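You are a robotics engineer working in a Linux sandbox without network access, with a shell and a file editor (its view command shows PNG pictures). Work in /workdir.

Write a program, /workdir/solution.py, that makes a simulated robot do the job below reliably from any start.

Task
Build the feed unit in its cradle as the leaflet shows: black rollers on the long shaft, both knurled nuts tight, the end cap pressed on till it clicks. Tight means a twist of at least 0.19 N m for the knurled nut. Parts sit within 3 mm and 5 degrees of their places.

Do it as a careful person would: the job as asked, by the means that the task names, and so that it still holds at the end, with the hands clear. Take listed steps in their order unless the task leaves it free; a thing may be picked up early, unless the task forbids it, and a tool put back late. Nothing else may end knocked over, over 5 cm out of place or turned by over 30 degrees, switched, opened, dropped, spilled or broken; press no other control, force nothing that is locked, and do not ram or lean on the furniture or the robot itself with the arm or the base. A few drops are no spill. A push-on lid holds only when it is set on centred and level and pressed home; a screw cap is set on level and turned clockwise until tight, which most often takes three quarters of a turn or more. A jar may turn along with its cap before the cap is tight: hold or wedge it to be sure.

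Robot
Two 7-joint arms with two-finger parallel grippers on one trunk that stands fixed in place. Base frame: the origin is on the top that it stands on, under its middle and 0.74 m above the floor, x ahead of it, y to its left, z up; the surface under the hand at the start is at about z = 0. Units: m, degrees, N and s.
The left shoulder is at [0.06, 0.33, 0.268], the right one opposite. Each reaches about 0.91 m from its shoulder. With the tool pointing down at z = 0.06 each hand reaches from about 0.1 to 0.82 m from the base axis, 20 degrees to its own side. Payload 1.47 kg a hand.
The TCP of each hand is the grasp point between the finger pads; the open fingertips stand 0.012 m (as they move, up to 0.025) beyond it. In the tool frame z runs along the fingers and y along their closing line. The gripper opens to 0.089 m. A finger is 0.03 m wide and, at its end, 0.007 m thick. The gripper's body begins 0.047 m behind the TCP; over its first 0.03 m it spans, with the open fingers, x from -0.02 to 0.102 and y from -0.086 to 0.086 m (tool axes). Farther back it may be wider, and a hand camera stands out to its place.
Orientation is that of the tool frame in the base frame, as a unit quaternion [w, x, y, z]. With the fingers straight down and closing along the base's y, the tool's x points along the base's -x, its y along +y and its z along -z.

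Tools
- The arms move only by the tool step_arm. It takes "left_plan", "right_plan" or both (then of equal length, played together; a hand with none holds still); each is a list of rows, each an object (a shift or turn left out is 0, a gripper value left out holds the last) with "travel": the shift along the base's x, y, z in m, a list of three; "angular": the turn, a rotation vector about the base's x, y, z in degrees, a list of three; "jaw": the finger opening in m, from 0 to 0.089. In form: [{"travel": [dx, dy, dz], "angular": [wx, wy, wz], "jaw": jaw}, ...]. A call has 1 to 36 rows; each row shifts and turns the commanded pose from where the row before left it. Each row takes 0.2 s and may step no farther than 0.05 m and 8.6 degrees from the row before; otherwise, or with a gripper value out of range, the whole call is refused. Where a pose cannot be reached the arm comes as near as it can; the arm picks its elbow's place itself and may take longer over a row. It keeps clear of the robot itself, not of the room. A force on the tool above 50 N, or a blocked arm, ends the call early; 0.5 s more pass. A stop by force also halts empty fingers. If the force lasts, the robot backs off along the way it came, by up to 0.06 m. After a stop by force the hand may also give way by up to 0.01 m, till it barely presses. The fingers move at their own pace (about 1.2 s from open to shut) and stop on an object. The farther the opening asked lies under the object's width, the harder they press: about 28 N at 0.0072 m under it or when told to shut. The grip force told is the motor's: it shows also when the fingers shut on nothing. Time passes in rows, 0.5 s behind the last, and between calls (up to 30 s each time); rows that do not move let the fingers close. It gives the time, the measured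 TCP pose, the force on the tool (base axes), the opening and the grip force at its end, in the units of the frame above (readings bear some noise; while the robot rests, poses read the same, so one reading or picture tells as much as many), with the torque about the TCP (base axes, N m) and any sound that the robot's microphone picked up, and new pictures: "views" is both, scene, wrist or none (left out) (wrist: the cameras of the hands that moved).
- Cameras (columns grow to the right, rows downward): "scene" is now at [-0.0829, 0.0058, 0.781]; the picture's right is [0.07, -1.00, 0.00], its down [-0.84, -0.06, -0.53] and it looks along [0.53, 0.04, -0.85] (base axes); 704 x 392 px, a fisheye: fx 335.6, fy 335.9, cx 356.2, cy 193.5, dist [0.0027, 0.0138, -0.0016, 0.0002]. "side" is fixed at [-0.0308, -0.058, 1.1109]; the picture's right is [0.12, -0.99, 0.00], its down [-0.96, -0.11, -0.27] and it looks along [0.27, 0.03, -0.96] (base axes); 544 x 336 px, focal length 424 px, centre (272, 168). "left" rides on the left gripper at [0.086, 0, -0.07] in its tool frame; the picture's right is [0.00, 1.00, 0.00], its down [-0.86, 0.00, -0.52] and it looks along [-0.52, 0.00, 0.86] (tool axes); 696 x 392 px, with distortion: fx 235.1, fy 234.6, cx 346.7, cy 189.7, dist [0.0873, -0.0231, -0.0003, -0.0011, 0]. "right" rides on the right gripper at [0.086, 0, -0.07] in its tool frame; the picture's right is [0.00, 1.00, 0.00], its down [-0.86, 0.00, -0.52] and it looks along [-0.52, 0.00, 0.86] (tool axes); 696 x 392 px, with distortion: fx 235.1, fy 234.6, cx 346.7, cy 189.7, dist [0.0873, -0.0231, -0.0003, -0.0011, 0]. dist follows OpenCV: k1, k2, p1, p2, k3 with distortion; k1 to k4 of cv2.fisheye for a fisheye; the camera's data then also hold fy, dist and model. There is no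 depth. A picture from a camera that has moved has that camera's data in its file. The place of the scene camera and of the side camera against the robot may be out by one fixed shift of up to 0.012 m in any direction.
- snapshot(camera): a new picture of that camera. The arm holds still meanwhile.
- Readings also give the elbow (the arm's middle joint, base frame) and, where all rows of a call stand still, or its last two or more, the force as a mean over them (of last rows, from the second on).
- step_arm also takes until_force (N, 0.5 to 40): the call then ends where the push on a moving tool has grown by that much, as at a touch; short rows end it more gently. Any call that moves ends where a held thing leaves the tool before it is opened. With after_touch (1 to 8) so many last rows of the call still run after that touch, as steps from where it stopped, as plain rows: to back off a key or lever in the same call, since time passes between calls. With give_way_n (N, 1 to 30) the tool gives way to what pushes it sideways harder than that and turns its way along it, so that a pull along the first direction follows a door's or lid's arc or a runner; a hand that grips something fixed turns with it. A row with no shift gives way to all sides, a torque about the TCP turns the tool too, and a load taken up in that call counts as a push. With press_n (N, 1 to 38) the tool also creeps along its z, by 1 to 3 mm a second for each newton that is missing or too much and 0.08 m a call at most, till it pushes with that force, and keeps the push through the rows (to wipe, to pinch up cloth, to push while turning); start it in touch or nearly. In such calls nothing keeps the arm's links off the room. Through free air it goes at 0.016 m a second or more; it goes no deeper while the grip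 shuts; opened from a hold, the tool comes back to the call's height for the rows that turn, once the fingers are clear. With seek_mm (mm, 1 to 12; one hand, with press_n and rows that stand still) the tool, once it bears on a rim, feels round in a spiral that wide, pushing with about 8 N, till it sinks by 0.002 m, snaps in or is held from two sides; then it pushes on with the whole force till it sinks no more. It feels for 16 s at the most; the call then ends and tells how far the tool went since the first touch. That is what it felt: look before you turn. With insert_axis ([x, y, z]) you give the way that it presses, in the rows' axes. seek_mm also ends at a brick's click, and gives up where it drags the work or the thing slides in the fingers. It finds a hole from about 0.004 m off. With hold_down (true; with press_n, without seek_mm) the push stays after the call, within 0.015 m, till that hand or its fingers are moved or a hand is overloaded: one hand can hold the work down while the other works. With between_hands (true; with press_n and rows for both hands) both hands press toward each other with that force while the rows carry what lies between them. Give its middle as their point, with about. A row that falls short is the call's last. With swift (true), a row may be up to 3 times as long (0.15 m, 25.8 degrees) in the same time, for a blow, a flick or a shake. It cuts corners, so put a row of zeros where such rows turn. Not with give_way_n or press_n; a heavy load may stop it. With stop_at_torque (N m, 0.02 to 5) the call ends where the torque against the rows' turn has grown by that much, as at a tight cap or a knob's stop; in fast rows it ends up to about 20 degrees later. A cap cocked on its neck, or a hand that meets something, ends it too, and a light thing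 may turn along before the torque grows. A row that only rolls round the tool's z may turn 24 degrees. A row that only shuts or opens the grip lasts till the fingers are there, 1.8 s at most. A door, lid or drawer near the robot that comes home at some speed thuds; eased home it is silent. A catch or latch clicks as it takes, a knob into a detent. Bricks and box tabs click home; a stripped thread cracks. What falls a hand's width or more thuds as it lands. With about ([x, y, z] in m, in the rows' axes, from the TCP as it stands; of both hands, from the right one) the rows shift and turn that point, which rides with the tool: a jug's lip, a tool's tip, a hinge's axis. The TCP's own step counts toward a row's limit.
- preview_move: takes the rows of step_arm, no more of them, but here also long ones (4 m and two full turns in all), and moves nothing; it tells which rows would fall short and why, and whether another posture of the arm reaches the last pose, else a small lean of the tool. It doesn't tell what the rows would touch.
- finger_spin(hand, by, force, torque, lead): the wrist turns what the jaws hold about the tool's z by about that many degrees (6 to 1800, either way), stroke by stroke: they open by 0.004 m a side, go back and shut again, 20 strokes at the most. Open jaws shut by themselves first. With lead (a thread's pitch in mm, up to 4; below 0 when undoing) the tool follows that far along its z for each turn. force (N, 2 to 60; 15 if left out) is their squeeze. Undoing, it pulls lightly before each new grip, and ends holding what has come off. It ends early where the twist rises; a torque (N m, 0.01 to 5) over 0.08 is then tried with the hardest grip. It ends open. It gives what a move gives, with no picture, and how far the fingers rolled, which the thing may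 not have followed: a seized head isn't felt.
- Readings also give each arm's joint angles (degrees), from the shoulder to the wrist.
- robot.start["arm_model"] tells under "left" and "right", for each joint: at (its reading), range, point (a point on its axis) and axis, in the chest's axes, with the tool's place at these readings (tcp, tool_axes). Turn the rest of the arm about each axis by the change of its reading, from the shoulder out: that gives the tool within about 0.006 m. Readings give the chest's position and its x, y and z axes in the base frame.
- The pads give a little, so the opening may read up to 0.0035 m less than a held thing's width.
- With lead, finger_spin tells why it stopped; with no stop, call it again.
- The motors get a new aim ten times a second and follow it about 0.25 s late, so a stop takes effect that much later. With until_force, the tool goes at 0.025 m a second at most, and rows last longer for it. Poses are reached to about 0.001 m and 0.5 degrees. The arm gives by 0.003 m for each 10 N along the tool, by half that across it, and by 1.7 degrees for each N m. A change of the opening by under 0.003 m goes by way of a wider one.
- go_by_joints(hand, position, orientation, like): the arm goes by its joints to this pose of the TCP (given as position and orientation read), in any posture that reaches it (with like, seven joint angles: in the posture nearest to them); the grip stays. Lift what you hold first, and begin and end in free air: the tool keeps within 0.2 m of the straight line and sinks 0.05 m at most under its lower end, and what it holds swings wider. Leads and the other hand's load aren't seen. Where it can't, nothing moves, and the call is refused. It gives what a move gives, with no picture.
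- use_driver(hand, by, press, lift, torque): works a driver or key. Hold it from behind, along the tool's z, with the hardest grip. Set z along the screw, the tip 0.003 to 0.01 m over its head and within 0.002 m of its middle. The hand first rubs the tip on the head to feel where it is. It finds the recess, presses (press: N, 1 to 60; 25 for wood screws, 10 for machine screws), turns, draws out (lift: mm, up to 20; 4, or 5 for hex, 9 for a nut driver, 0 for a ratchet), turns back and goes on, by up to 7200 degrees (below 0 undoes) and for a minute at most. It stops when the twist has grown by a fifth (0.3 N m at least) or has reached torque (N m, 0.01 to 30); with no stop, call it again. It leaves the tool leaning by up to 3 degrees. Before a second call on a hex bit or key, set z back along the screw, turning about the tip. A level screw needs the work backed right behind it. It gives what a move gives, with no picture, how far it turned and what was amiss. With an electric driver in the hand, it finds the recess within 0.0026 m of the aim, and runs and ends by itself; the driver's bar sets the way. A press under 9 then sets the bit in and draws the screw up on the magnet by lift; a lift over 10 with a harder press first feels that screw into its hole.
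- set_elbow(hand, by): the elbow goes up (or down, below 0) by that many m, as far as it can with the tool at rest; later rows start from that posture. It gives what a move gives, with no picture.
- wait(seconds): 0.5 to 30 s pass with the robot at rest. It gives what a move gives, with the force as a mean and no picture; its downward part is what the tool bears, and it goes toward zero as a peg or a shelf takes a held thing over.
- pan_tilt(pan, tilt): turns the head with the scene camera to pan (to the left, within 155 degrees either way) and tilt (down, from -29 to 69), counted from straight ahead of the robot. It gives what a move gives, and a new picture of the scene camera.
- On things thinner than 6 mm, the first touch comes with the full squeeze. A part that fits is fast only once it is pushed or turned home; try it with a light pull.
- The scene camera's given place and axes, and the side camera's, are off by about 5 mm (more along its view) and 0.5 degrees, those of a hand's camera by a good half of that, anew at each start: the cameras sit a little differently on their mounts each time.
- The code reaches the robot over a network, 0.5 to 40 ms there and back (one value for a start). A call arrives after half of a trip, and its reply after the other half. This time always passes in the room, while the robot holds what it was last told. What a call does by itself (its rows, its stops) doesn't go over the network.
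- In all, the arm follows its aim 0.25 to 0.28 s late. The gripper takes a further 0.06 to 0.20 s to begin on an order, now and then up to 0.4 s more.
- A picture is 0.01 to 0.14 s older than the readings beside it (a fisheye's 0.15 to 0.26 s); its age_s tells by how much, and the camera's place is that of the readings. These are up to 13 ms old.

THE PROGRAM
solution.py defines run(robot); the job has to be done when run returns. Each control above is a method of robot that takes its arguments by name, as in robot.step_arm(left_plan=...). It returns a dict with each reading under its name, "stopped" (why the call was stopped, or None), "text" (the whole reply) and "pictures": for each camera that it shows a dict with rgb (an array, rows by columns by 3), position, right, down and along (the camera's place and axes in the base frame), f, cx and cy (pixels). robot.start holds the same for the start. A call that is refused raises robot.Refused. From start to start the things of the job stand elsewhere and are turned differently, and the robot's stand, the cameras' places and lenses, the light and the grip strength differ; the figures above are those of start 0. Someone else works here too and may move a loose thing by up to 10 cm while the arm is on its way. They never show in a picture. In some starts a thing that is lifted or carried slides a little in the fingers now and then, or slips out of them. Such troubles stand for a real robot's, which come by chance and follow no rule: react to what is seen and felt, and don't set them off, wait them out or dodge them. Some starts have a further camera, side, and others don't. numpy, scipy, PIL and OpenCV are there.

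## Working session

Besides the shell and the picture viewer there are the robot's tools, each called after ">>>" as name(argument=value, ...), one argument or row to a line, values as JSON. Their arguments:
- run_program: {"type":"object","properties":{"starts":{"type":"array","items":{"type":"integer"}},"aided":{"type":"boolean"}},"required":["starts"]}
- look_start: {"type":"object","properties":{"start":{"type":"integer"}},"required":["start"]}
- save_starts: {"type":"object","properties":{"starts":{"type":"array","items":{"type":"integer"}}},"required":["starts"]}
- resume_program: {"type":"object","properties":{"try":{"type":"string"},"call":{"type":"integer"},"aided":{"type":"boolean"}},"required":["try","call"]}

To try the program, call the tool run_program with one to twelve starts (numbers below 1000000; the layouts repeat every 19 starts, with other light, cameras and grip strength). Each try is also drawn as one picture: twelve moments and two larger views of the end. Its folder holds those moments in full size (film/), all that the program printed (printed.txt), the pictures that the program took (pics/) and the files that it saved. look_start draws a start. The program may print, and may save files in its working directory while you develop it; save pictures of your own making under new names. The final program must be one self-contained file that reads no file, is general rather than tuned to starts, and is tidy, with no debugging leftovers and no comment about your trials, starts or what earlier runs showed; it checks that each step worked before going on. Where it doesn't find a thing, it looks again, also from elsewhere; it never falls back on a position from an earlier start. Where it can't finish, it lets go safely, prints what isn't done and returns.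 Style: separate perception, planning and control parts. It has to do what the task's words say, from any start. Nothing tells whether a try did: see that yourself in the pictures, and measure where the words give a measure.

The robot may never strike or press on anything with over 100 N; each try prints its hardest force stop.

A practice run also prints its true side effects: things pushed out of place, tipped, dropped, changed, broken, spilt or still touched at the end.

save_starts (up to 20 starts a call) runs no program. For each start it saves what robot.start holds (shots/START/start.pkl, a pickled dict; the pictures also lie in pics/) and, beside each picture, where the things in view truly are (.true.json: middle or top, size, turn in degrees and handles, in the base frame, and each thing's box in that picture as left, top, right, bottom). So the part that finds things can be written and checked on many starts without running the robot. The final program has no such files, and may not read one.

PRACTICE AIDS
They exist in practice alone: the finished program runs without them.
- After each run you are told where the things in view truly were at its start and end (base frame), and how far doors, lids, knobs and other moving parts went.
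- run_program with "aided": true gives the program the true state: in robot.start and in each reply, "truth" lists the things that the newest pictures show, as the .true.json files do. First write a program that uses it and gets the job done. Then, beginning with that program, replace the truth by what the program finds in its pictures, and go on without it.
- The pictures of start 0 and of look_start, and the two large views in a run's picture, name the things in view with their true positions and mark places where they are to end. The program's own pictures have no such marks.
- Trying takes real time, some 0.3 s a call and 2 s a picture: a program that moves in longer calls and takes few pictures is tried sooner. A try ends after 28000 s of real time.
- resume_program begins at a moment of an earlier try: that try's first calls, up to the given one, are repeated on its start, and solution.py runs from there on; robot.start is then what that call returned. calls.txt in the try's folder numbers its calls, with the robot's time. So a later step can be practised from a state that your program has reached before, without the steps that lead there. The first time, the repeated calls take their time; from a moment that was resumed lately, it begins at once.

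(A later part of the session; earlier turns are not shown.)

```bash
cd /workdir/dev/src; sed -n 1,290p c_plan.py
```

```text
# ======================================================================================================================
# Planning
# ======================================================================================================================

Pose = namedtuple("Pose", "place axes")

CAMERA_PLACE, CAMERA_AXES = np.array([0.086, 0, -0.07]), np.array([[0, 1, 0], [-0.86, 0, -0.52], [-0.52, 0, 0.86]]).T
WIDE_OPEN = 0.089
HAND_LENGTH = 0.247
TRAVEL_HEIGHT = 0.21
NEAREST = 0.25
ROLL_RANGE = (28, 332)
WRIST_RANGE = (0.155, 0.62)
ROW_TRAVEL, CARRYING_ROW, ROW_TURN = 0.048, 0.026, 8.4
ARM_FEET = [(0.06, 0.33), (0.06, -0.33)]


def tool_axes(yaw, tilt=0.0):
    """Fingers down with the camera looking along yaw; a tilt swings the fingertips that way too."""
    return turn_z(yaw) @ turn_y(-tilt) @ UPSIDE_DOWN


def leaning(direction, upright=UP):
    """The shortest rotation from upright to direction, as a rotation vector."""
    return unit(np.cross(upright, direction)) * np.arccos(np.clip(upright @ direction, -1, 1))


def yaw_and_lean(axes):
    lean = leaning(axes[:, 2], -UP)
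    return heading(-Rotation.from_rotvec(-lean).apply(axes[:, 0])), lean


def roll_of(pose, shoulder):
    """The tool's yaw counted from the arm's own direction, which is what the last joint limits."""
    return (yaw_and_lean(pose.axes)[0] - heading(pose.place - shoulder)) % 360


def flange_and_wrist(pose, shoulder):
    """Where the hand joins the arm, and the middle of the wrist, which stands off the tool's axis."""
    flange = pose.place - HAND_LENGTH * pose.axes[:, 2]
    outward = at_height(flange - shoulder, 0)
    return flange, flange - 0.076 * unit(outward - (outward @ pose.axes[:, 2]) * pose.axes[:, 2])


def elbow_sag(elbow, pose, shoulder):
    """How far the elbow could rise by swinging round the line from the shoulder to the wrist."""
    axis = unit(flange_and_wrist(pose, shoulder)[1] - shoulder)
    spoke = np.cross(axis, np.cross(elbow - shoulder, axis))
    return float(np.linalg.norm(spoke) * np.hypot(*axis[:2]) - spoke[2])


def in_reach(pose, shoulder):
    """Whether the arm gets there with its elbow up, neither folded nor stretched, clear of the mast and the other arm."""
    flange, wrist = flange_and_wrist(pose, shoulder)
    outward = at_height(flange - shoulder, 0)
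    by_mast = shoulder + outward * np.clip(-shoulder @ outward / (outward @ outward), 0, 1)
    return (apart(wrist, shoulder) > WRIST_RANGE[0] and np.linalg.norm(wrist - shoulder) < WRIST_RANGE[1]
            and wrist[2] > 0.08 and apart(by_mast, (0, 0)) > 0.11 + 0.08 * (1 + pose.axes[2, 2]) ** 2
            and min(apart(point, shoulder * [1, -1, 1]) for point in (flange, (flange + pose.place) / 2)) > 0.23
            and ROLL_RANGE[0] <= roll_of(pose, shoulder) <= ROLL_RANGE[1])


def raised(pose, height):
    """The pose lifted to at least this height. Next to an arm's foot it is also drawn back along the fingers."""
    rise = max(height - pose.place[2], 0)
    back = np.clip(2 * (0.13 - min(apart(pose.place, foot) for foot in ARM_FEET)), 0, rise)
    return Pose(at_height(pose.place - back * pose.axes[:, 2], pose.place[2] + rise), pose.axes)


def just_above(pose):
    return raised(pose, pose.place[2] + 25 * MM)


def can_drop_to(pose, shoulder):
    return in_reach(pose, shoulder) and in_reach(raised(pose, TRAVEL_HEIGHT), shoulder)


def shifted(pose, travel):
    return Pose(pose.place + travel, pose.axes)


def spun(pose, centre, angles):
    """The pose turned by each of the angles about the upright line through centre."""
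    return [Pose(centre + turn @ (pose.place - centre), turn @ pose.axes) for turn in map(turn_z, angles)]


def in_tool(thing, pose):
    """A thing's pose in the frame of the tool."""
    return Thing(thing.kind, (thing.place - pose.place) @ pose.axes, pose.axes.T @ thing.axes, thing.score)


def from_tool(held, pose):
    """A held thing's pose in the base frame."""
    return Thing(held.kind, pose.place + pose.axes @ held.place, pose.axes @ held.axes, held.score)


def holding_pose(held, place, axes):
    """The tool's pose with these axes that has the held part's underside at place."""
    return Pose(place - axes @ held.place, axes)


def swing(start, start_roll, end, shoulder, longest=ROW_TRAVEL):
    """Poses from start to end, one a row, that keep off the arm's own foot and within the last joint's range."""
    def measures(pose, roll):
        out = flange_and_wrist(pose, shoulder)[0] - shoulder
        return np.r_[heading(out), np.hypot(*out[:2]), out[:2], pose.place[2], heading(pose.place - shoulder) + roll,
                     yaw_and_lean(pose.axes)[1]]

    def between(share):
        azimuth, radius, x, y, height, yaw, *lean = first + share * (last - first)
        flange = shoulder + turn_z(azimuth)[:, 0] * max(np.hypot(x, y), min(radius, NEAREST))
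        axes = Rotation.from_rotvec(lean).as_matrix() @ tool_axes(yaw)
        return Pose(at_height(flange + HAND_LENGTH * axes[:, 2], height), axes)

    first, last = measures(start, start_roll), measures(end, roll_of(end, shoulder))
    for count in itertools.count(1):
        poses = [between(share) for share in np.linspace(0, 1, count + 1)]
        if len(rows_through(poses, longest)) == count:
            return poses[1:]


def rows_through(poses, longest=ROW_TRAVEL):
    """The rows of step_arm that lead straight from each pose to the next."""
    rows = []
    for start, end in zip(poses, poses[1:]):
        travel, turn = end.place - start.place, Rotation.from_matrix(end.axes @ start.axes.T).as_rotvec(degrees=True)
        count = 1 + int(max(np.linalg.norm(travel) / longest, np.linalg.norm(turn) / ROW_TURN))
        rows += [{"travel": (travel / count).tolist(), "angular": (turn / count).tolist()} for _ in range(count)]
    return rows


def fingertip(jaw):
    """How far the fingertips stand beyond the TCP; the fingers swing on links."""
    return np.sqrt(0.055 ** 2 - (jaw / 2 - 0.009) ** 2) - 0.030


def finger_drop(axes, jaw):
    """How far the fingers' lowest corner lies below the TCP."""
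    return 15 * MM * abs(axes[2, 0]) - fingertip(jaw) * axes[2, 2]


@functools.lru_cache(maxsize=None)
def hand_points(jaw):
    """Points on the fingers, knuckles, body and camera, in the tool frame."""
    def box(*spans):
        grid = np.stack(np.meshgrid(*(np.linspace(a, b, 2 + int((b - a) / 7)) for a, b in spans)), -1).reshape(-1, 3)
        return grid[np.any(grid[..., None] == spans, axis=(1, 2))]

    half, tip = jaw / 2 / MM, fingertip(jaw) / MM
    finger = [box((-15, 15), (half, half + 7), (tip - 20, tip)), box((-15, 15), (half, half + 12), (tip - 44, tip - 20)),
              box((-13, 13), (half, half + 28), (-42, tip - 44)), box((-10, 10), (half, min(0.85 * half + 54, 86)), (-60, -33))]
    body = [box((-20, 27), (-52, 52), (-75, -42)), box((-38, 38), (-52, 52), (-140, -75)),
            box((-46, 46), (-46, 46), (-210, -140)), box((72, 108), (-14, 14), (-100, -62)),
            box((42, 72), (-8, 8), (-105, -93)), box((-56, -32), (-15, 15), (-115, -78))]
    return np.concatenate(body + finger + [points * [1, -1, 1] for points in finger]) * MM


def arm_points(pose, jaw, shoulder):
    """Points on the hand and under the wrist, in the base frame."""
    return np.concatenate([pose.place + hand_points(round(jaw, 4)) @ pose.axes.T]
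                          + [joint + circle(0.05, -0.045, 24)[0] for joint in flange_and_wrist(pose, shoulder)])


def columns(thing):
    """A thing as upright columns that stand on the bench: rows of x, y, top and radius."""
    def rod(radius, low, high, along=0.0, across=0.0):
        return [(*(thing.point(along, across, z) + lying * radius * UP), radius)
                for z in np.linspace(high, low, 1 + (thing.lean > 1) + int(lying * (high - low) / radius))]

    kind, lying = thing.kind, np.hypot(*thing.axes[:2, 2])
    if kind is None:
        return [(*thing.point(LEAFLET_LEAN * z + 0.01, across, z + 0.005), 0.012)
                for z in np.linspace(0, LEAFLET_HEIGHT, 18)
                for across in np.linspace(-1, 1, 30) * (LEAFLET_WIDTH / 2 - 0.008)]
    if isinstance(kind, Round):
        insets = np.minimum(0.6 * lying * kind.steps[:, 0], np.ptp(kind.steps[:, 1:], axis=1) / 2)
        rods = kind.steps + np.outer(insets, [0, 1, -1])
    else:
        ticks = (np.linspace(-half, half, 2 + int(half / (3.3 * MM))) for half in kind.corners[0, :2] - 5 * MM)
        rods = ([(5 * MM, 0, kind.height, *place) for place in itertools.product(*ticks)]
                + [(radius, kind.height, top, *place) for *place, top, radius in kind.posts])
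    return [column for measures in rods for column in rod(*measures)]


def surroundings(cradle):
    """The wall behind the work place and the neighbouring work places, as columns so wide that their sides are straight."""
    radius = 20.0
    return [(*cradle.point(0, -0.35 - radius, 0.8), radius)] + [
        (*cradle.point(side * (distance + radius), 0, height), radius)
        for side in (1, -1) for distance, height in ((0.41, 0.05), (0.49, 0.18))]


class Obstacles:
    """What the hand has to keep clear of, as maps of heights. Of a thing that is to be taken, only tall posts count."""

    ROBOT = [(*foot, 0.5, 0.066) for foot in ARM_FEET] + [(0.005, 0, 0.11, 0.068), (0, 0, 0.8, 0.03)]
    CORNER, CELLS = np.array([-0.3, -1.1]), np.array([1400, 2200])
    MARGINS = tuple(np.array([16, 11, 7, 4, 2, 1]) * MM)

    def __init__(self, things, taken=None):
        self.columns = self.ROBOT + [column for thing in things if thing is not taken for column in columns(thing)]
        self.columns += surroundings(next(thing for thing in things if thing.kind is CRADLE))
        if taken and taken.kind is FRAME:
            self.columns += [column for column in columns(taken) if column[2] > 0.07]
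        self.maps = {}

    def heights(self, points, margin):
        """The height of the highest obstacle within margin of each of the points."""
        if margin not in self.maps:
            self.maps[margin] = np.zeros(self.CELLS[::-1], np.float32)
            for *centre, top, radius in sorted(self.columns, key=lambda column: column[2]):
                cell = np.round((centre - self.CORNER) / MM).astype(int).tolist()
                cv2.circle(self.maps[margin], cell, round((radius + margin) / MM), float(top), -1)
        cells = np.clip(np.round((points[:, :2] - self.CORNER) / MM).astype(int), 0, self.CELLS - 1)
        return self.maps[margin][cells[:, 1], cells[:, 0]]

    def overlap(self, points, margin):
        """How far the points would have to rise to clear all that is within margin of them."""
        return np.max(self.heights(points, margin) - points[:, 2])

    def clearance(self, points):
        """About how far the points can shift sideways before they meet something."""
        return next((margin for margin in self.MARGINS if self.overlap(points, margin) < 0), 0.0)


def resting_heights(things, kind):
    """A function that tells, for middles of a fallen part, how high above the bench it could have come to rest.

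    The height is below zero where that room is taken by one of the things.
    """
    props = np.array([column for thing in things if thing.kind for column in columns(thing)])
    reach, slim = kind.size / 2, min(kind.radius, kind.height / 2) - 1.5 * MM

    def floors(middles):
        spots, which = np.unique(np.round(middles[:, :2] / 0.005) * 0.005, axis=0, return_inverse=True)
        near = props[np.linalg.norm(props[:, :2] - spots.mean(axis=0), axis=1) < 0.1 + reach]
        under = np.hypot(spots[:, :1] - near[:, 0], spots[:, 1:] - near[:, 1]) < near[:, 3] + reach
        heights = np.max(under * near[:, 2], axis=1, initial=0)[which.ravel()]
        for thing in things:
            x, y, z = np.abs((middles - (thing.middle if thing.kind else thing.point(0.1))) @ thing.axes).T
            if thing.kind is None:
                heights[(x < 0.1) & (y < LEAFLET_WIDTH / 2)] = -1
            elif isinstance(thing.kind, Slab):
                heights[(x < thing.kind.length / 2) & (y < thing.kind.width / 2) & (z < thing.kind.height / 2)] = -1
            else:
                heights[(np.hypot(x, y) < thing.kind.radius + slim) & (z < thing.kind.height / 2 + slim)] = -1
        return heights

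    return floors


def underside(thing):
    """Points that cover a thing's footprint, at its lowest height."""
    return np.array(columns(thing))[:, :3] * [1, 1, 0] + thing.extent()[0] * UP


def low_path(poses, held, jaw, shoulder, obstacles):
    """The poses, at heights that carry a held part in one arch a little above all that is in the way."""
    heights = []
    for index, pose in enumerate(poses):
        points = np.concatenate([arm_points(pose, jaw, shoulder), underside(from_tool(held, pose))])
        tops = np.clip(obstacles.heights(points, (25 if 0 < index < len(poses) - 1 else 16) * MM), 10 * MM, 0.2)
        heights.append(pose.place[2] + np.max(tops + 16 * MM - points[:, 2]))
    heights = [max(heights[max(index - 1, 0):index + 2]) for index in range(len(poses))]
    heights = np.minimum(np.maximum.accumulate(heights), np.maximum.accumulate(heights[::-1])[::-1])
    return [Pose(at_height(pose.place, height), pose.axes) for pose, height in zip(poses, heights)]


def carrying_path(start, start_roll, goal, held, jaw, shoulder, obstacles):
    """A low path from start to goal. It leads round tall things rather than over them where a short detour will do."""
    def by_way_of(*stops):
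        poses, roll = [start], start_roll
        for stop in (*stops, goal):
            poses, roll = poses + swing(poses[-1], roll, stop, shoulder, CARRYING_ROW), roll_of(stop, shoulder)
        return low_path(poses, held, jaw, shoulder, obstacles)

    def cost(path):
        blocked = any(obstacles.overlap(arm_points(pose, jaw, shoulder), 4 * MM) > 0 or not in_reach(pose, shoulder)
                      for pose in path[1:-1])
        return max(pose.place[2] for pose in (*path, goal)) + 2 * MM * len(path) + blocked

    def stops_near(pose, other):
        aside = turn_z(heading(other.place - pose.place))
        return [[]] + [[shifted(pose, aside @ [ahead, side, 0])] for ahead in (0, 0.06) for side in (-0.07, 0.07)]

    paths = [by_way_of()]
    if cost(paths[0]) > max(start.place[2], goal.place[2]) + 0.04 + 2 * MM * len(paths[0]):
        paths += [by_way_of(*first, *last) for first in stops_near(start, goal) for last in stops_near(goal, start)]
    return min(paths, key=cost)
```

```bash
cd /workdir/dev/src; sed -n 291,560p c_plan.py
```

```text
# The fingertips' height over the underside of a part that is held for fitting. Where the fingertips are lower than
# LOWEST_BY_SHAFT, the long shaft meets the palm: parts that sit lower on a shaft slide the rest of the way.
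HOLD_HEIGHTS = {BUSH: 10.8 * MM, NUT: 3 * MM, LONG_SHAFT: 90 * MM, SHORT_SHAFT: 85 * MM}
DEEPEST_HOLD, FINGER_ROOM, LOWEST_BY_SHAFT = 2.2 * MM, 8 * MM, 73 * MM
TILTS = -75, -58, -45, -30, -20, -10, 0, 8, 15, 24, 32

Grasp = namedtuple("Grasp", "cost pose width")
Plan = namedtuple("Plan", "cost arm thing width start goal fits")


def like_turns(thing):
    """The turns about the upright that leave a thing as it is."""
    if isinstance(thing.kind, Slab):
        return [0, 180] if thing.lean < 1 else [0]
    return range(0, 360, 10) if abs(wrap(thing.lean, 180)) < 10 else [0]


def grasp_at(point, yaw, tilt, offset, lowest, width):
    """The tool's pose with the fingers' lowest corner at that height and point between them, offset along their width."""
    axes = tool_axes(yaw, tilt)
    place = point - offset * axes[:, 0]
    return Pose(place + axes[:, 2] * (lowest + finger_drop(axes, width) - place[2]) / axes[2, 2], axes)


def fitting_grasps(thing):
    """The ways to take a thing such that it can go straight into the unit."""
    kind = thing.kind
    if isinstance(kind, Slab):
        return [grasp for grasp in slab_grasps(thing) if grasp.width == kind.width and thing.lean < 1]
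    if kind.slender and thing.lean > 1:
        return list(round_grasps(thing))
    width = 2 * kind.steps[-1, 0]
    lowest = thing.place[2] + HOLD_HEIGHTS.get(kind, DEEPEST_HOLD)
    return [Grasp(0, grasp_at(thing.place, 0, 0, 0, lowest, width), width)] * (thing.lean < 1)


def all_grasps(thing):
    """The ways to take a thing, however it lies. Those cost more that lean, are off centre or take in little of it."""
    if isinstance(thing.kind, Slab):
        return slab_grasps(thing)
    return itertools.chain(round_grasps(thing), skewed_grasps(thing) if abs(thing.lean - 90) < 25 else [])


def slab_grasps(thing):
    kind = thing.kind
    yaws = [0] if len(like_turns(thing)) > 1 else [0, 180]
    for yaw, tilt, lever in itertools.product(yaws, TILTS[3:], np.arange(-26, 27, 2) * MM):
        place, axes = grasp_at(kind.height / 2 * UP, yaw, tilt, lever + 0.3 * tilt * MM, DEEPEST_HOLD, kind.width)
        pose = Pose(thing.point(*place), thing.axes @ axes)
        lowest = pose.place[2] + np.min(hand_points(kind.width + FINGER_ROOM) @ pose.axes[2])
        if lowest > -4 * MM:
            yield Grasp(abs(tilt) / 20 + abs(lever) / 0.04, shifted(pose, max(1.5 * MM - lowest, 0) * thing.axes[:, 2]), kind.width)
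    for (along, _, _, radius), turn, tilt, up in itertools.product(kind.posts, (90, -90), TILTS[1:], (0.07, 0.05, 0.035)):
        point = thing.point(along, 0, up)
        lowest = max(point[2] - 8 * MM - 10 * MM * thing.axes[2, 2], 1.2 * MM)
        yield Grasp(abs(tilt) / 50, grasp_at(point, thing.yaw + turn, tilt, 0, lowest, 2 * radius), 2 * radius)


def round_grasps(thing):
    kind, way, width = thing.kind, heading(thing.axes[:, 2]), 2 * thing.kind.radius
    heights = np.arange(MM / 2, kind.height, MM)
    radii = kind.steps[np.searchsorted(kind.steps[:, 2], heights), 0]
    radii = np.minimum(np.maximum.accumulate(radii), np.maximum.accumulate(radii[::-1])[::-1])
    contacts, lowest = thing.place + np.outer(heights, thing.axes[:, 2]), thing.extent()[0] + DEEPEST_HOLD
    holds = [(contacts[radii == kind.radius].mean(axis=0), offset, lowest, abs(offset)) for offset in np.arange(-9, 10, 3) * MM]
    if kind.slender:
        holds = [(point, 0, max(lowest, point[2] - 7 * MM), abs(height - 70 * MM))
                 for point, height in zip(contacts[10::10], heights[10::10])]
    yaws = [way] if len(like_turns(thing)) > 1 else [way, way + 180]
    for yaw, tilt, (point, offset, bottom, lever) in itertools.product(yaws, TILTS[1:], holds):
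        pose = grasp_at(point, yaw, tilt, offset, bottom - (thing.lean > 45) * MM, width)
        x, _, z = ((contacts - pose.place) @ pose.axes).T
        depths = np.clip(np.minimum(15 * MM - abs(x), fingertip(width) - z) / (3 * MM), 0, 1)
        bite = depths[radii == (radii[depths > 0].max(initial=0) if kind.slender else kind.radius)].sum()
        if bite > (8 if kind.slender else 3):
            yield Grasp(abs(tilt) / 150 + lever / 0.1 + 5 / bite, pose, width)


def skewed_grasps(thing):
    """Makeshift ways to take a lying part that is hard to get at: at an angle to its axis, off centre or high up."""
    kind, lowest = thing.kind, thing.extent()[0] + DEEPEST_HOLD - MM
    skews, holds = (0, 25, 65, 90), itertools.product([thing.middle], (0, 9.5 * MM, -9.5 * MM), (lowest, thing.middle[2] - 4 * MM))
    if kind.slender:
        skews, holds = (20, 40), [(thing.point(up=up), 0, lowest) for up in np.arange(0.02, kind.height - 0.015, 0.02)]
    turns = {(way * skew + back) % 360 for skew in skews for way in (1, -1) for back in (0, 180)}
    for (point, offset, bottom), turn, tilt in itertools.product(holds, turns, TILTS[3:]):
        cos, sin, _ = abs(turn_z(turn)[:, 0])
        width = 2 * kind.radius * np.hypot(cos, sin * thing.axes[2, 2]) + (0.04 / cos if kind.slender else kind.height) * sin
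        yield Grasp(1 + 8 * sin * cos + abs(tilt) / 50 + abs(offset) / 0.02 + (bottom > lowest),
                    grasp_at(point, heading(thing.axes[:, 2]) + turn, tilt, offset, bottom, width), width)


def set_downs(held, width):
    """The ways to put a held part down at the origin, as (cost, pose, whether it ends upright). A shaft is laid flat."""
    for tilt in TILTS[1:]:
        axes = tool_axes(0, tilt)
        part = from_tool(held, Pose(np.zeros(3), axes))
        lean = abs(wrap(part.lean, 180)) if part.kind.reversible else part.lean
        bottom = min(part.extent()[0], -finger_drop(axes, width))
        upright = lean < 0.65 * part.kind.tips_at and not part.kind.slender
        cost = abs(lean - 90) / 5 if part.kind.slender else lean / part.kind.tips_at if upright else 3 + max(lean, 80) / 10
        yield cost + (part.extent()[0] - bottom) / 0.012, Pose(-at_height(part.middle, bottom), axes), upright


def hover_height(thing, pose, jaw):
    """The TCP's height above a grasp at which the fingertips are a little clear of the thing."""
    tips = pose.place + fingertip(jaw) * pose.axes[:, 2]
    top = max((top for *place, top, radius in columns(thing) if apart(place, tips) < radius + 22 * MM), default=0)
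    return max(min(top, thing.extent()[1]) + 12 * MM + finger_drop(pose.axes, jaw), pose.place[2])


def release_height(step):
    """The height of a part's underside at which the fingers let go of it."""
    lowest = LOWEST_BY_SHAFT - DEEPEST_HOLD
    return max(step.seat, lowest) if step.entry > lowest else step.seat


# Where a hand goes to look: ahead, to its own side and up (in m), and its yaw to its own side. The first list counts
# from the robot's base, the others from the cradle.
CRADLE_STATIONS = [(0.38, 0.17, 0.33, 180), (0.42, 0.4, 0.33, 180), (0.3, 0.25, 0.3, -90), (0.5, 0.15, 0.3, 180)]
NEAR_STATIONS = [(0.13, 0.3, 0.25, -90), (0, 0.3, 0.25, -90), (0, 0.2, 0.25, 180), (-0.07, 0.05, 0.25, 90),
                 (0.13, 0.1, 0.25, 90)]
FAR_STATIONS = [(0.05, 0.33, 0.3, 90), (0.2, 0.33, 0.33, 150), (-0.06, 0.34, 0.28, 180), (0.02, 0.08, 0.24, 180),
                (-0.12, 0.04, 0.24, -130), (-0.04, 0.14, 0.3, -70)]


def station(origin, offset, shoulder):
    """A pose to look from, given as an offset for either arm and brought within that arm's range."""
    side = np.sign(shoulder[1])
    out = origin + np.multiply(offset[:3], [1, side, 1]) - at_height(shoulder, 0)
    azimuth, roll = heading(out), (side * offset[3] - heading(out)) % 360
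    place = shoulder + turn_z(azimuth)[:, 0] * np.clip(np.hypot(*out[:2]), NEAREST, 0.55)
    return Pose(at_height(place, out[2]), tool_axes(azimuth + np.clip(roll, ROLL_RANGE[0] + 5, ROLL_RANGE[1] - 5)))


def close_stations(point, lowest, shoulder, obstacles):
    """Up to three poses, above the height lowest, from which a hand's camera sees point closely from different sides."""
    options = []
    for roll, tilt, distance, aside in itertools.product(range(30, 331, 15), (0, 20, -25), (0.16, 0.19, 0.23, 0.28, 0.34),
                                                         ((0, 0), (0, -0.5), (0.5, -0.2), (-0.5, -0.2))):
        axes = tool_axes(heading(point - shoulder) + roll, tilt)
        sight = axes @ unit(CAMERA_AXES @ [*aside, 1])
        options.append((distance + abs(tilt) / 500 + 0.1 * np.hypot(*aside) + abs(wrap(roll - 60, 120)) / 6000,
                        sight, Pose(point - distance * sight - axes @ CAMERA_PLACE, axes)))
    options.sort(key=lambda option: option[0])
    sights, stations = [], []
    for least_angle, (_, sight, pose) in itertools.product((42, 20), options):
        if (len(stations) < 3 and all(sight @ other < np.cos(np.radians(least_angle)) for other in sights)
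                and pose.place[2] > lowest and sight[2] < -0.55 and can_drop_to(pose, shoulder)
                and obstacles.overlap(raised(pose, TRAVEL_HEIGHT).place[None], 0.07) < -0.02
                and obstacles.overlap(arm_points(pose, WIDE_OPEN, shoulder), 16 * MM) < -0.015):
            sights.append(sight)
            stations.append(pose)
    return sorted(stations, key=lambda pose: roll_of(pose, shoulder))


def seat_stations(seat, shoulder, roll):
    """Poses above a place in the unit from which the camera looks across the cradle, the nearest to roll first."""
    poses = [Pose(at_height(seat.place, 0.19), tool_axes(seat.yaw + turn)) for turn in (70, 110, -70, -110)]
    return sorted((pose for pose in poses if in_reach(pose, shoulder)), key=lambda pose: abs(roll_of(pose, shoulder) - roll))


def crowds(thing, points, margin):
    """Whether a thing comes within margin of the points."""
    return any(np.any((np.hypot(points[:, 0] - x, points[:, 1] - y) < radius + margin) & (points[:, 2] < top))
               for x, y, top, radius in columns(thing))


class Planner:
    """Chooses the arm, the grasp and the goal for moving one thing, among the others that stand on the bench."""

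    def __init__(self, thing, things, cradle, arms):
        self.thing, self.cradle, self.arms = thing, cradle, arms
        self.obstacles = Obstacles(things, thing)

    def cost_of(self, pose, jaw, arm):
        """What it costs to come down to this pose from above: more where room is tight, infinite where there is none."""
        if not can_drop_to(pose, arm.shoulder):
            return np.inf
        room = self.obstacles.clearance(arm_points(pose, jaw, arm.shoulder))
        failures = sum(np.linalg.norm(pose.place - failed.place) < 0.025 and np.trace(pose.axes.T @ failed.axes) > 2.8
                       for failed in arm.failed_poses)
        return 3 * MM / room + failures ** 3 if room else np.inf

    def costed(self, poses, jaw, arm):
        """The poses that the arm can take, as (cost, roll, pose)."""
        costs = [self.cost_of(pose, jaw, arm) for pose in poses]
        return [(cost, roll_of(pose, arm.shoulder), pose) for cost, pose in zip(costs, poses) if cost < np.inf]

    def starts(self, grasp, arm):
        poses = spun(grasp.pose, self.thing.middle, like_turns(self.thing))
        return [(cost + grasp.cost + 0.15 * arm.parked + abs(roll - arm.roll) / 3600, roll, pose)
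                for cost, roll, pose in self.costed(poses, grasp.width + FINGER_ROOM, arm)]

    def joined_up(self, arm, grasp, starts, goals, fits):
        return [Plan(start_cost + goal_cost + abs(goal_roll - start_roll) / 1800, arm, self.thing, grasp.width, start, goal, fits)
                for start_cost, start_roll, start in starts for goal_cost, goal_roll, goal in goals]

    def fitters(self):
        return [arm for arm in self.arms if 0.23 < apart(self.cradle.place, arm.shoulder) < 0.62]

    def is_handy(self):
        """Whether an arm that reaches the cradle can take the thing for fitting, with room to spare."""
        return any(cost < 1.2 for grasp in fitting_grasps(self.thing) for arm in self.fitters()
                   for cost, _, _ in self.starts(grasp, arm))

    def plans_to_fit(self, step):
        """Plans that take the thing straight to its place in the unit."""
        place, plans = self.cradle.point(step.along, 0, release_height(step)), []
        for grasp, arm in itertools.product(fitting_grasps(self.thing), self.arms):
            starts = self.starts(grasp, arm)
            if starts:
                held, axes = in_tool(self.thing, grasp.pose), tool_axes(self.cradle.yaw)
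                axes = Rotation.from_rotvec(-leaning(axes @ held.axes[:, 2])).as_matrix() @ axes
                goals = spun(Pose(place - axes @ held.place, axes), place, like_turns(Thing(step.kind, place)))
                plans += self.joined_up(arm, grasp, starts, self.costed(goals, grasp.width + FINGER_ROOM, arm), True)
        return plans

    def free_spots(self):
        """The roomiest spots near the cradle that an arm can fetch a part from."""
        spots = np.array([spot for spot in self.cradle.place + lattice([-0.2, -0.3, 0], [0.16, 0.3, 0], 0.02)
                          if spot[0] > 0.14 and all(apart(spot, arm.shoulder) > 0.26 for arm in self.arms)
                          and any(apart(spot, arm.shoulder) < 0.6 for arm in self.fitters())])
        room = sum((self.obstacles.heights(spots, margin) <= most).astype(float)
                   for margin, most in ((0.03, 0), (0.045, 0), (0.06, 0), (0.08, 0.03), (0.12, 0.03)))
        kept = []
        for spot in spots[np.argsort(np.linalg.norm(spots - self.thing.place, axis=1) - 0.12 * room)]:
            if all(apart(spot, other) > 0.05 for other in kept):
                kept.append(spot)
        return kept[:30]

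    def plans_to_set_aside(self):
        """Plans that put the thing on a free spot, upright or else as near to upright as the hand can turn it."""
        options = []
        for grasp in all_grasps(self.thing):
            ways = sorted(set_downs(in_tool(self.thing, grasp.pose), grasp.width), key=lambda way: way[0])
            options += [(grasp.cost + cost, grasp, pose, upright) for cost, pose, upright in ways[:1]]
        spots, plans = self.free_spots(), []
        for cost, grasp, pose, upright in sorted(options, key=lambda option: option[0]):
            if plans and cost + 1 > min(plan.cost for plan in plans):
                break
            for arm in self.arms:
                starts = self.starts(grasp._replace(cost=cost), arm)
                if starts:
                    plans += self.joined_up(arm, grasp, starts, self.resting_poses(arm, grasp, pose, upright, spots), False)
        return plans

    def resting_poses(self, arm, grasp, pose, upright, spots):
        """The first few poses at the spots that leave room to put the part down and to take it again."""
        held, jaw, goals = in_tool(self.thing, grasp.pose), grasp.width + 3 * FINGER_ROOM, []
        for rank, spot in enumerate(spots):
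            for cost, roll, goal in self.costed(spun(shifted(pose, spot + MM * UP), spot, range(0, 360, 20)), jaw, arm):
                part = from_tool(held, goal)
                righting = grasp_at(spot, heading(-part.axes[:, 2]), TILTS[-2], 0, DEEPEST_HOLD, jaw)
                cost += 0.03 * rank + (0 if upright else min(1.5, *(self.cost_of(righting, jaw, other) for other in self.arms)))
                if not self.obstacles.heights(underside(part), 0.03).any():
                    goals.append((cost, roll, goal))
            if len(goals) > 25:
                break
        return goals
```

```bash
cd /workdir/dev/src; sed -n 1,275p d_act.py
```

```text
# ======================================================================================================================
# Control
# ======================================================================================================================

GUARDED_BELOW = 0.15
LIGHT_FORCE, GUARD_FORCE, CAP_FORCE = 2.8, 6, 18
SLOW_ROW = 1.1 * MM
FEELING_OFFSETS = np.concatenate([circle(radius * MM, count=count)[0] for radius, count in ((0, 2), (1.2, 5), (2.6, 8))])


class Trouble(Exception):
    """A step did not work."""


class Defeat(Exception):
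    """The work cannot go on."""


class Arm:
    """One arm with its gripper and camera. held is the part between its fingers, in the tool frame."""

    def __init__(self, robot, name):
        self.robot, self.name, self.reply = robot, name, robot.start
        self.shoulder = np.add(robot.start["chest position"], robot.start["arm_model"][name]["point"][0])
        self.side = np.sign(self.shoulder[1])
        self.mount, self.gains = np.zeros(6), np.ones(3)
        self.parked = False
        self.held, self.held_width = None, 0.0
        self.failed_poses, self.sounds = [], ""

    def read(self, reading):
        return np.array(self.reply[f"{self.name}_{reading}"], float)

    @property
    def pose(self):
        return Pose(self.read("position"), Rotation.from_quat(np.roll(self.read("orientation"), -1)).as_matrix())

    @property
    def width(self):
        return float(self.read("gripper_width"))

    @property
    def roll(self):
        by_joint = 180 + self.side * self.read("joint angles")[6]
        return by_joint + wrap(roll_of(self.pose, self.shoulder) - by_joint)

    @property
    def twisted(self):
        """Whether the shoulder has wound far round or the wrist has flipped over."""
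        joints = self.read("joint angles")
        return abs(joints[0]) > 135 or max(abs(joints[2]), abs(joints[4])) > 100 or joints[5] < 0

    @property
    def load(self):
        return from_tool(self.held, self.pose)

    def play(self, rows_from_here, preview=False, **options):
        """Plays the rows that the function gives, and watches the grip. Gives why they ended early, or None."""
        self.parked = False
        for _ in range(3):
            rows, stopped = rows_from_here(), None
            while rows and not stopped:
                plan, rows = {f"{self.name}_plan": rows[:36]}, rows[36:]
                if preview and "fall short" in self.robot.preview_move(**plan)["text"]:
                    return "out of reach"
                self.reply = self.robot.step_arm(**plan, **options)
                self.sounds += str(self.reply.get("heard", ""))
                stopped = self.reply["stopped"] or ("out of reach" if "out of reach" in self.reply["text"] else None)
            if self.held and self.width < self.held_width - 4 * MM:
                kind, self.held = self.held.kind, None
                raise Trouble(f"the {kind.name} slipped out of the fingers")
            if "left the tool" not in str(stopped):
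                break
        return stopped

    def move(self, goal, longest=ROW_TRAVEL, **options):
        return self.play(lambda: rows_through([self.pose, goal], longest), **options)

    def set_jaw(self, jaw):
        self.play(lambda: [{"jaw": min(max(jaw, 0), WIDE_OPEN)}])

    def arrive(self, goal, stopped):
        pose = self.pose
        if np.linalg.norm(pose.place - goal.place) > (3 if stopped else 15) * MM or np.trace(pose.axes.T @ goal.axes) < 2.997:
            raise Trouble(f"the {self.name} hand did not get to {np.round(goal.place, 3)} ({stopped})")

    def travel(self, goal, height=TRAVEL_HEIGHT, jaw=WIDE_OPEN):
        """Takes the empty hand up to at least this height, across while the jaw is set, and down to goal."""
        def rows():
            clear = just_above(self.pose) if self.pose.place[2] < GUARDED_BELOW else self.pose
            start = raised(clear, height)
            across = rows_through([start, *swing(start, self.roll, raised(goal, height), self.shoulder), goal])
            across[0]["jaw"] = jaw
            return rows_through([self.pose, clear, start]) + across

        self.arrive(goal, self.play(rows, preview=True))
        sag = elbow_sag(self.read("elbow"), self.pose, self.shoulder)
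        if sag > 15 * MM:
            with contextlib.suppress(self.robot.Refused):
                self.reply = self.robot.set_elbow(hand=self.name, by=sag)

    def carry(self, goal, obstacles):
        """Takes the held part gently to goal or above it, no higher than the things on the way call for."""
        def rows():
            start = just_above(self.pose)
            path = carrying_path(start, self.roll, goal, self.held, round(self.held_width, 3), self.shoulder, obstacles)
            return rows_through([self.pose, start, *path, raised(goal, path[-1].place[2])], CARRYING_ROW)

        stopped = self.play(rows, preview=True)
        self.arrive(raised(goal, self.pose.place[2]), stopped)

    def descend(self, goal):
        """Goes to goal unless something is in the way. It takes a second touch to be sure of that."""
        self.arrive(goal, self.move(goal, until_force=GUARD_FORCE) and self.move(goal, until_force=GUARD_FORCE))

    def settle(self, goal, within=0.4 * MM):
        """Corrects for the joints' friction until the held part's underside, or else the TCP, is where goal has it."""
        point = self.held.place if self.held else np.zeros(3)
        for _ in range(6):
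            pose = self.pose
            error = goal.place - pose.place + (goal.axes - pose.axes) @ point
            if np.hypot(*error[:2]) < within and abs(error[2]) < within + 0.3 * MM:
                break
            self.move(shifted(pose, 0.8 * error))

    def feel_down(self, depth, force=LIGHT_FORCE):
        """Goes slowly down by depth or until something bears the hand. Tells whether something did."""
        return bool(self.move(shifted(self.pose, -depth * UP), SLOW_ROW, until_force=force))

    def stir(self):
        """Leads the held part once round a small circle while pressing it lightly down."""
        pose, ring = self.pose, circle(0.8 * MM, count=8)[0]
        rows = rows_through([pose, *(shifted(pose, point) for point in ring), pose])
        self.play(lambda: rows, press_n=LIGHT_FORCE, insert_axis=[0, 0, -1])

    def grip(self, thing, width, aside=0.0):
        """Shuts the fingers on a thing. That brings its middle to aside along their closing line."""
        self.set_jaw(0)
        least, most = (width - 3 * MM, width + 2 * MM) if thing.lean < 1 else (5 * MM, width + FINGER_ROOM)
        if not least < self.width < most:
            self.set_jaw(max(width, self.width) + FINGER_ROOM)
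            raise Trouble(f"the fingers did not shut properly on the {thing.kind.name}")
        self.held, self.held_width = in_tool(thing, self.pose), self.width
        self.held.place[1] += aside - self.held.point(up=thing.kind.height / 2 * (thing.lean > 1))[1]

    def let_go(self):
        self.held = None
        self.set_jaw(self.held_width + FINGER_ROOM)

    def park(self):
        """Takes the empty hand out to its own side, with the elbow up; by the joints where rows do not get it there."""
        if self.parked:
            return
        azimuth = 85 * self.side
        goal = Pose(at_height(self.shoulder + 0.35 * turn_z(azimuth)[:, 0], 0.35), tool_axes(azimuth + 180))
        with contextlib.suppress(Trouble):
            self.travel(goal, 0.26)
        if self.twisted or apart(self.pose.place, goal.place) > 0.05:
            self.move(raised(self.pose, goal.place[2]))
            if self.pose.place[2] < 0.2:
                raise Trouble(f"the {self.name} hand cannot rise")
            self.reply = self.robot.go_by_joints(
                hand=self.name, position=goal.place.tolist(), like=[-85, -15, 0, 115, 0, 80, 0],
                orientation=np.roll(Rotation.from_matrix(goal.axes).as_quat(), 1).tolist())
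        self.parked = True

    def look(self):
        self.reply = self.robot.wait(seconds=0.5)
        return View(self.robot.snapshot(camera=self.name)["pictures"][self.name], self.mount, self.gains)


class Scout:
    """Takes the hand cameras round to find things. One arm works at a time while the other waits at the side."""

    def __init__(self, arms):
        self.arms, self.bench, self.origin, self.first_views = arms, None, np.zeros(3), []

    def use(self, arm):
        for other in sorted(self.arms, key=lambda other: other is arm):
            if other is not arm or arm.twisted:
                other.park()
        return arm

    def look_from(self, arm, poses):
        """The views from those of the poses that the arm gets to."""
        views = []
        for pose in poses:
            if can_drop_to(pose, arm.shoulder):
                with contextlib.suppress(Trouble):
                    self.use(arm).travel(raised(pose, GUARDED_BELOW))
                    if pose.place[2] < GUARDED_BELOW:
                        arm.descend(pose)
                    views.append(arm.look())
        return views

    def sweep(self, arm, offsets):
        return self.look_from(arm, [station(self.origin, offset, arm.shoulder) for offset in offsets])

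    def find_cradle(self):
        for offset, arm in itertools.product(CRADLE_STATIONS, self.arms):
            for view in self.sweep(arm, [offset]):
                for cradle in find_slabs([view], CRADLE, (0.35, 0.1 * arm.side), (0.2, 0.45)):
                    return cradle
        raise Trouble("the cradle is not to be seen")

    def survey(self):
        """Finds the cradle, calibrates both cameras on it and lists what stands round it."""
        cradle, estimates = self.find_cradle(), []
        self.origin = cradle.place
        for arm in self.arms:
            facing = heading(cradle.place - arm.shoulder) + 180
            views = self.sweep(arm, NEAR_STATIONS)
            close = self.look_from(arm, [Pose(cradle.point(up=0.18), tool_axes(facing + arm.side * turn))
                                         for turn in (-135, -45, 45, 135)])
            found = calibrate(views + close, cradle.place)
            if found:
                arm.mount, refined, showing = found
                arm.gains = colour_gains(showing, refined)
                estimates += [refined] * (1 + 2 * len(close))
            for view in views + close:
                view.remount(arm.mount)
                view.balance(arm.gains)
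            self.first_views += views + close
        if not estimates:
            raise Trouble("the cradle does not show clearly")
        yaw = cradle.yaw + np.mean([wrap(estimate.yaw - cradle.yaw, 180) for estimate in estimates])
        self.bench = Bench(Thing(CRADLE, np.mean([estimate.place for estimate in estimates], axis=0), turn_z(yaw)))
        for part in self.bench.update(self.first_views):
            if self.bench.lacks(part.kind):
                self.bench.loose.append(part)
            elif part.kind in SMALL_PARTS and apart(part.place, cradle.place) > 0.36:
                self.bench.fixtures.append(part)
        if self.bench.lacking:
            self.look_again(FAR_STATIONS)
        return self.bench

    def look_again(self, offsets):
        """Brings the list of the parts that stand upright up to date. Gives the views."""
        views = [view for arm in sorted(self.arms, key=lambda arm: arm.parked) for view in self.sweep(arm, offsets)]
        if not views:
            raise Trouble("the hands cannot get round to look")
        for view in views:
            view.earlier = next((old for old in self.first_views if np.linalg.norm(old.eye - view.eye) < 4 * MM), None)
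        for part in self.bench.update(views):
            self.admit(part)
        return views

    def search(self):
        """Looks over the bench again, and from other places if need be, for the parts that are lacking, any way up."""
        bench = self.bench
        for offsets in (NEAR_STATIONS, FAR_STATIONS):
            views = self.look_again(offsets)
            for kind in bench.lacking:
                for guess in find_tumbled(kind, views, self.origin, bench.SPREAD, resting_heights(bench.things, kind))[:4]:
                    self.admit(guess)
            if not bench.lacking:
                break

    def sees_in_unit(self, arm, part, least):
        """Whether a part shows at this place in the unit. A doubtful view is followed by others."""
        scores = []
        for pose in seat_stations(part, arm.shoulder, arm.roll):
            scores += [seen_at_seat(part, view) for view in self.look_from(arm, [pose])]
            if scores and np.mean(scores) > least + 0.08:
                break
        return bool(scores) and np.mean(scores) > least

    def admit(self, guess):
        """Lists a part as found if its kind is lacking. Unless it is in the holder, it has to stand a close look first."""
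        bench, kind = self.bench, guess.kind
        if not bench.lacks(kind):
            return
        if kind.slender and guess.lean < 1:
```

```bash
cd /workdir/dev/src; sed -n 276,550p d_act.py
```

```text
            bench.loose.append(guess)
            return
        obstacles, views = Obstacles(bench.things), []
        lowest = 0.135 if bench.lacks(FRAME) or kind is PLATE else guess.middle[2] + 0.055
        options = [(close_stations(guess.middle, lowest, arm.shoulder, obstacles), arm) for arm in self.arms]
        options.sort(key=lambda option: 0.05 * option[1].parked - sum(0.4 - pose.place[2] for pose in option[0]))
        for stations, arm in options:
            if len(views) < 3:
                views += self.look_from(arm, stations)
        if len(views) > 1:
            part = at_rest(examine(guess, views, resting_heights(bench.things, kind)))
            if part.score > 0.19:
                bench.loose.append(part)


class Builder:
    """Does the leaflet's steps in their order."""

    def __init__(self, robot):
        self.robot = robot
        self.arms = [Arm(robot, "right"), Arm(robot, "left")]
        self.scout, self.bench = Scout(self.arms), None
        self.handy = {}

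    def build(self):
        self.bench = self.scout.survey()
        for step in STEPS:
            self.do(step)
            self.bench.built.append(self.bench.in_place(step))
            print(f"Fitted: {step.kind.name}")

    def do(self, step):
        """Moves parts until the step's part is home, and takes up the work again where a move goes wrong."""
        patience, unsure = 10, self.bench.lacks(step.kind)
        while patience > 0:
            plan = None
            try:
                if unsure:
                    self.scout.search()
                if self.found_in_place(step):
                    return
                plan, patience, unsure = self.next_plan(step), patience - 0.2, False
                self.take(plan)
                if plan.fits:
                    return self.fit(plan, step, wary=patience > 7.5)
                self.put_down(plan, plan.goal, 0)
                unsure = self.bench.lacks(plan.thing.kind)
            except (Trouble, self.robot.Refused) as trouble:
                print(f"At the {step.kind.name}: {trouble}")
                patience, unsure = patience - (1 if plan else 4), True
                if plan:
                    self.recover(plan, step)
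        raise Defeat(f"the {step.kind.name} could not be fitted")

    def recover(self, plan, step):
        """Returns a part that is still held to where it came from; one that got lost over the unit may have dropped in."""
        arm, seat = plan.arm, self.bench.in_place(step)
        arm.failed_poses.append(plan.goal if arm.held else plan.start)
        if arm.held:
            with contextlib.suppress(Trouble, self.robot.Refused):
                self.put_down(plan, plan.start, plan.thing.place[2])
            if arm.held:
                arm.let_go()
        elif plan.fits and self.bench.lacks(step.kind) and apart(arm.pose.place, seat.place) < 0.06:
            seat.place[2] += UNFASTENED_LIFT.get(step.kind, 0)
            if self.scout.sees_in_unit(arm, seat, 0.3):
                self.bench.loose.append(seat)

    def found_in_place(self, step):
        """Whether a part that needs no fastening has turned up in its place; it then no longer counts as loose."""
        seat = self.bench.in_place(step)
        for part in self.bench.loose:
            if (part.kind is step.kind and part.kind not in UNFASTENED_LIFT and part.lean < 1
                    and np.linalg.norm(part.place - seat.place) < 3 * MM):
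                self.bench.loose.remove(part)
                return True
        return False

    def planner(self, part, things=None):
        return Planner(part, things or self.bench.things, self.bench.cradle, self.arms)

    def is_awkward(self, part):
        """Whether a small part has fallen over, or stands where it could not be taken for fitting when its turn comes."""
        if part not in self.handy:
            turn = max(index for index, step in enumerate(STEPS) if step.kind is part.kind)
            by_then = self.bench.fixtures + [self.bench.in_place(step) for step in STEPS[:turn]]
            self.handy[part] = part.kind not in SMALL_PARTS or part.place[2] < MM and self.planner(part, by_then).is_handy()
        return not self.handy[part]

    def best_plan(self, parts, step):
        """The best plan to fit one of the parts as the step asks, or else to set one aside, or None."""
        planners = [self.planner(part) for part in parts]
        plans = ([plan for planner in planners if planner.thing.kind is step.kind for plan in planner.plans_to_fit(step)]
                 or [plan for planner in planners for plan in planner.plans_to_set_aside()])
        return min(plans, key=lambda plan: plan.cost, default=None)

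    def in_the_way(self, plan):
        """The other parts that the hand would hardly get past in taking the plan's part. Shafts are moved reluctantly."""
        hand = arm_points(plan.start, plan.width + FINGER_ROOM, plan.arm.shoulder)
        return [part for part in self.bench.loose
                if part is not plan.thing and (plan.cost > 4.5 or not part.kind.slender) and crowds(part, hand, 3.5 * MM)]

    def next_plan(self, step):
        """The plan to fit a part of the step's kind or to make one ready. Awkward parts and those in the way go first."""
        loose = self.bench.loose
        due = [part for part in loose if part.kind is step.kind]
        for parts in [[part] for part in loose if self.is_awkward(part)] + [due]:
            plan = self.best_plan(parts, step)
            if plan:
                clearing = self.best_plan(self.in_the_way(plan), step)
                return clearing if clearing and not self.in_the_way(clearing) else plan
        for margin in (0.012, 0.03):
            plan = self.best_plan([other for other in loose if any(crowds(other, underside(part), margin) for part in due)], step)
            if plan:
                return plan
        self.bench.loose = [part for part in loose if part not in due]
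        raise Trouble("no hand can take it where it is" if due else "it is nowhere to be seen")

    def take(self, plan):
        arm, part = self.scout.use(plan.arm), plan.thing
        held, jaw, flat = in_tool(part, plan.start), plan.width + FINGER_ROOM, isinstance(part.kind, Slab)
        hover = hover_height(part, plan.start, jaw)

        def grasp(seen, height=0.0):
            if seen.score < 0.17:
                self.bench.loose.remove(plan.thing)
                raise Trouble(f"the {part.kind.name} is no longer where it was")
            return raised(holding_pose(held, seen.place, seen.axes @ held.axes.T), height)

        if flat:
            arm.travel(raised(plan.start, TRAVEL_HEIGHT))
            part = fit_on_table(part, [arm.look()])
        arm.travel(grasp(part, max(hover, GUARDED_BELOW)), jaw=jaw)
        if abs(arm.width - jaw) > MM:
            arm.set_jaw(jaw)
        arm.descend(grasp(part, hover))
        part = seen_close(part, arm.look())
        arm.settle(grasp(part, hover), 1.2 * MM)
        arm.descend(grasp(part))
        arm.settle(grasp(part), 0.6 * MM)
        self.bench.loose.remove(plan.thing)
        arm.grip(part, plan.width, held.middle[1])

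    def put_down(self, plan, goal, floor):
        """Puts the held part down on something at the height floor, and notes how it has come to lie."""
        arm = plan.arm
        arm.carry(goal, Obstacles(self.bench.things))
        above = raised(goal, goal.place[2] + (24 if arm.held.kind.slender else 8) * MM)
        arm.descend(above)
        arm.settle(above, (0.5 if arm.held.kind.slender else 2) * MM)
        arm.move(shifted(goal, -2 * MM * UP), SLOW_ROW, until_force=LIGHT_FORCE)
        part = from_tool(arm.held, Pose(arm.pose.place, goal.axes))
        arm.let_go()
        if max(part.lean, plan.thing.lean) < 1 and part.place[2] < floor + 5 * MM:
            self.bench.loose.append(Thing(part.kind, at_height(part.place, floor), part.axes, part.score))
        else:
            self.scout.admit(part)

    def fit(self, plan, step, wary):
        arm, seat = plan.arm, self.bench.in_place(step)

        def over_seat(height):
            return holding_pose(arm.held, at_height(seat.place, height), plan.goal.axes)

        arm.carry(over_seat(step.entry + 30 * MM), Obstacles(self.bench.things))
        seen = seen_close(arm.load, arm.look(), 6 * MM)
        if wary and seen.score > 0.27 and apart(seen.place, arm.load.place) > 3.2 * MM:
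            raise Trouble("it has slid in the fingers")
        arm.descend(over_seat(step.entry + 7 * MM))
        arm.settle(over_seat(step.entry + 4 * MM))
        {NUT: self.screw_on, CAP: self.press_on}.get(step.kind, self.slide_in)(arm, step, over_seat)
        if step.kind not in UNFASTENED_LIFT:
            self.confirm(arm, seat)

    def confirm(self, arm, seat):
        """Checks that a part that was felt to go in shows in its place, or at least nowhere else."""
        for _ in range(2):
            if self.scout.sees_in_unit(arm, seat, 0.21):
                return
            self.scout.search()
            if not self.bench.lacks(seat.kind):
                raise Trouble("it has not stayed in its place")
        print(f"The {seat.kind.name} was felt to go in, but does not show clearly.")

    @staticmethod
    def work_down(arm, goal, past):
        """Lowers the held part gently towards goal, and feels for the way in for as long as it is caught above past."""
        offsets = list(FEELING_OFFSETS)
        arm.feel_down(arm.pose.place[2] - goal.place[2])
        while arm.load.place[2] > past:
            caught = arm.pose.place[2]
            arm.stir()
            if arm.pose.place[2] > caught - 0.8 * MM:
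                if not offsets:
                    raise Trouble("it does not go in")
                arm.settle(Pose(at_height(goal.place + offsets.pop(0), caught + 2 * MM), goal.axes), 0.5 * MM)
            arm.feel_down(arm.pose.place[2] - goal.place[2])

    def slide_in(self, arm, step, over_seat):
        release = release_height(step)
        goal = over_seat(release - 1.5 * MM * (release == step.seat))
        self.work_down(arm, goal, step.catch - 3.5 * MM)
        for _ in range(3):
            if arm.load.place[2] > release + 1.2 * MM:
                arm.stir()
                arm.feel_down(arm.pose.place[2] - goal.place[2], GUARD_FORCE)
        part, pose = arm.load, arm.pose
        arm.let_go()
        if release == step.seat and not step.kind.slender and abs(part.place[2] - release + 0.5 * MM) > 1.7 * MM:
            if not abs(self.felt_excess(arm, step)) < 2 * MM:
                arm.set_jaw(arm.held_width + FINGER_ROOM)
                arm.descend(pose)
                arm.grip(part, arm.held_width)
                raise Trouble("it does not sit home")

    @staticmethod
    def felt_excess(arm, step):
        """Lays the fingertips on the part that they have let go of. Gives how much too high it is, or nan if it's gone."""
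        def tips():
            return arm.pose.place[2] - finger_drop(arm.pose.axes, arm.width)

        top = step.seat + step.kind.height
        above = shifted(arm.pose, (top + 14 * MM - tips()) * UP)
        arm.move(above)
        arm.set_jaw(arm.held_width - FINGER_ROOM)
        excess = tips() - top if arm.feel_down(tips() - top + 5 * MM, GUARD_FORCE) else np.nan
        arm.move(above)
        return excess

    def screw_on(self, arm, step, over_seat):
        self.work_down(arm, over_seat(step.seat), step.entry - 1.5 * MM)
        arm.held = None
        for _ in range(5):
            arm.reply = self.robot.finger_spin(hand=arm.name, by=1080, lead=NUT_PITCH_MM, torque=NUT_TORQUE)
            tight = "twist" in str(arm.reply["stopped"])
            if tight or arm.width < arm.held_width:
                break
        excess = self.felt_excess(arm, step)
        if np.isnan(excess):
            raise Trouble("it has come off its post")
        if not tight or excess > 2 * MM:
            raise Defeat("a knurled nut does not screw down tight")

    def press_on(self, arm, step, over_seat):
        arm.sounds = ""
        self.work_down(arm, over_seat(step.seat), step.entry - 3.5 * MM)
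        arm.feel_down(arm.load.place[2] - step.seat + 9 * MM, CAP_FORCE)
        if "snap" not in arm.sounds and "click" not in arm.sounds:
            raise Trouble("it does not click")
        arm.let_go()

    def clear_hands(self):
        for arm in sorted(self.arms, key=lambda arm: arm.parked):
            try:
                arm.park()
            except (Trouble, self.robot.Refused) as trouble:
                print(f"While clearing the hands: {trouble}")


def run(robot):
    builder = Builder(robot)
    try:
        builder.build()
        print("The feed unit is built.")
    except Exception as trouble:
        done = len(builder.bench.built) if builder.bench else 0
        print(f"Stopped: {trouble}. Not done: {', '.join(step.kind.name for step in STEPS[done:])}.")
    builder.clear_hands()
```

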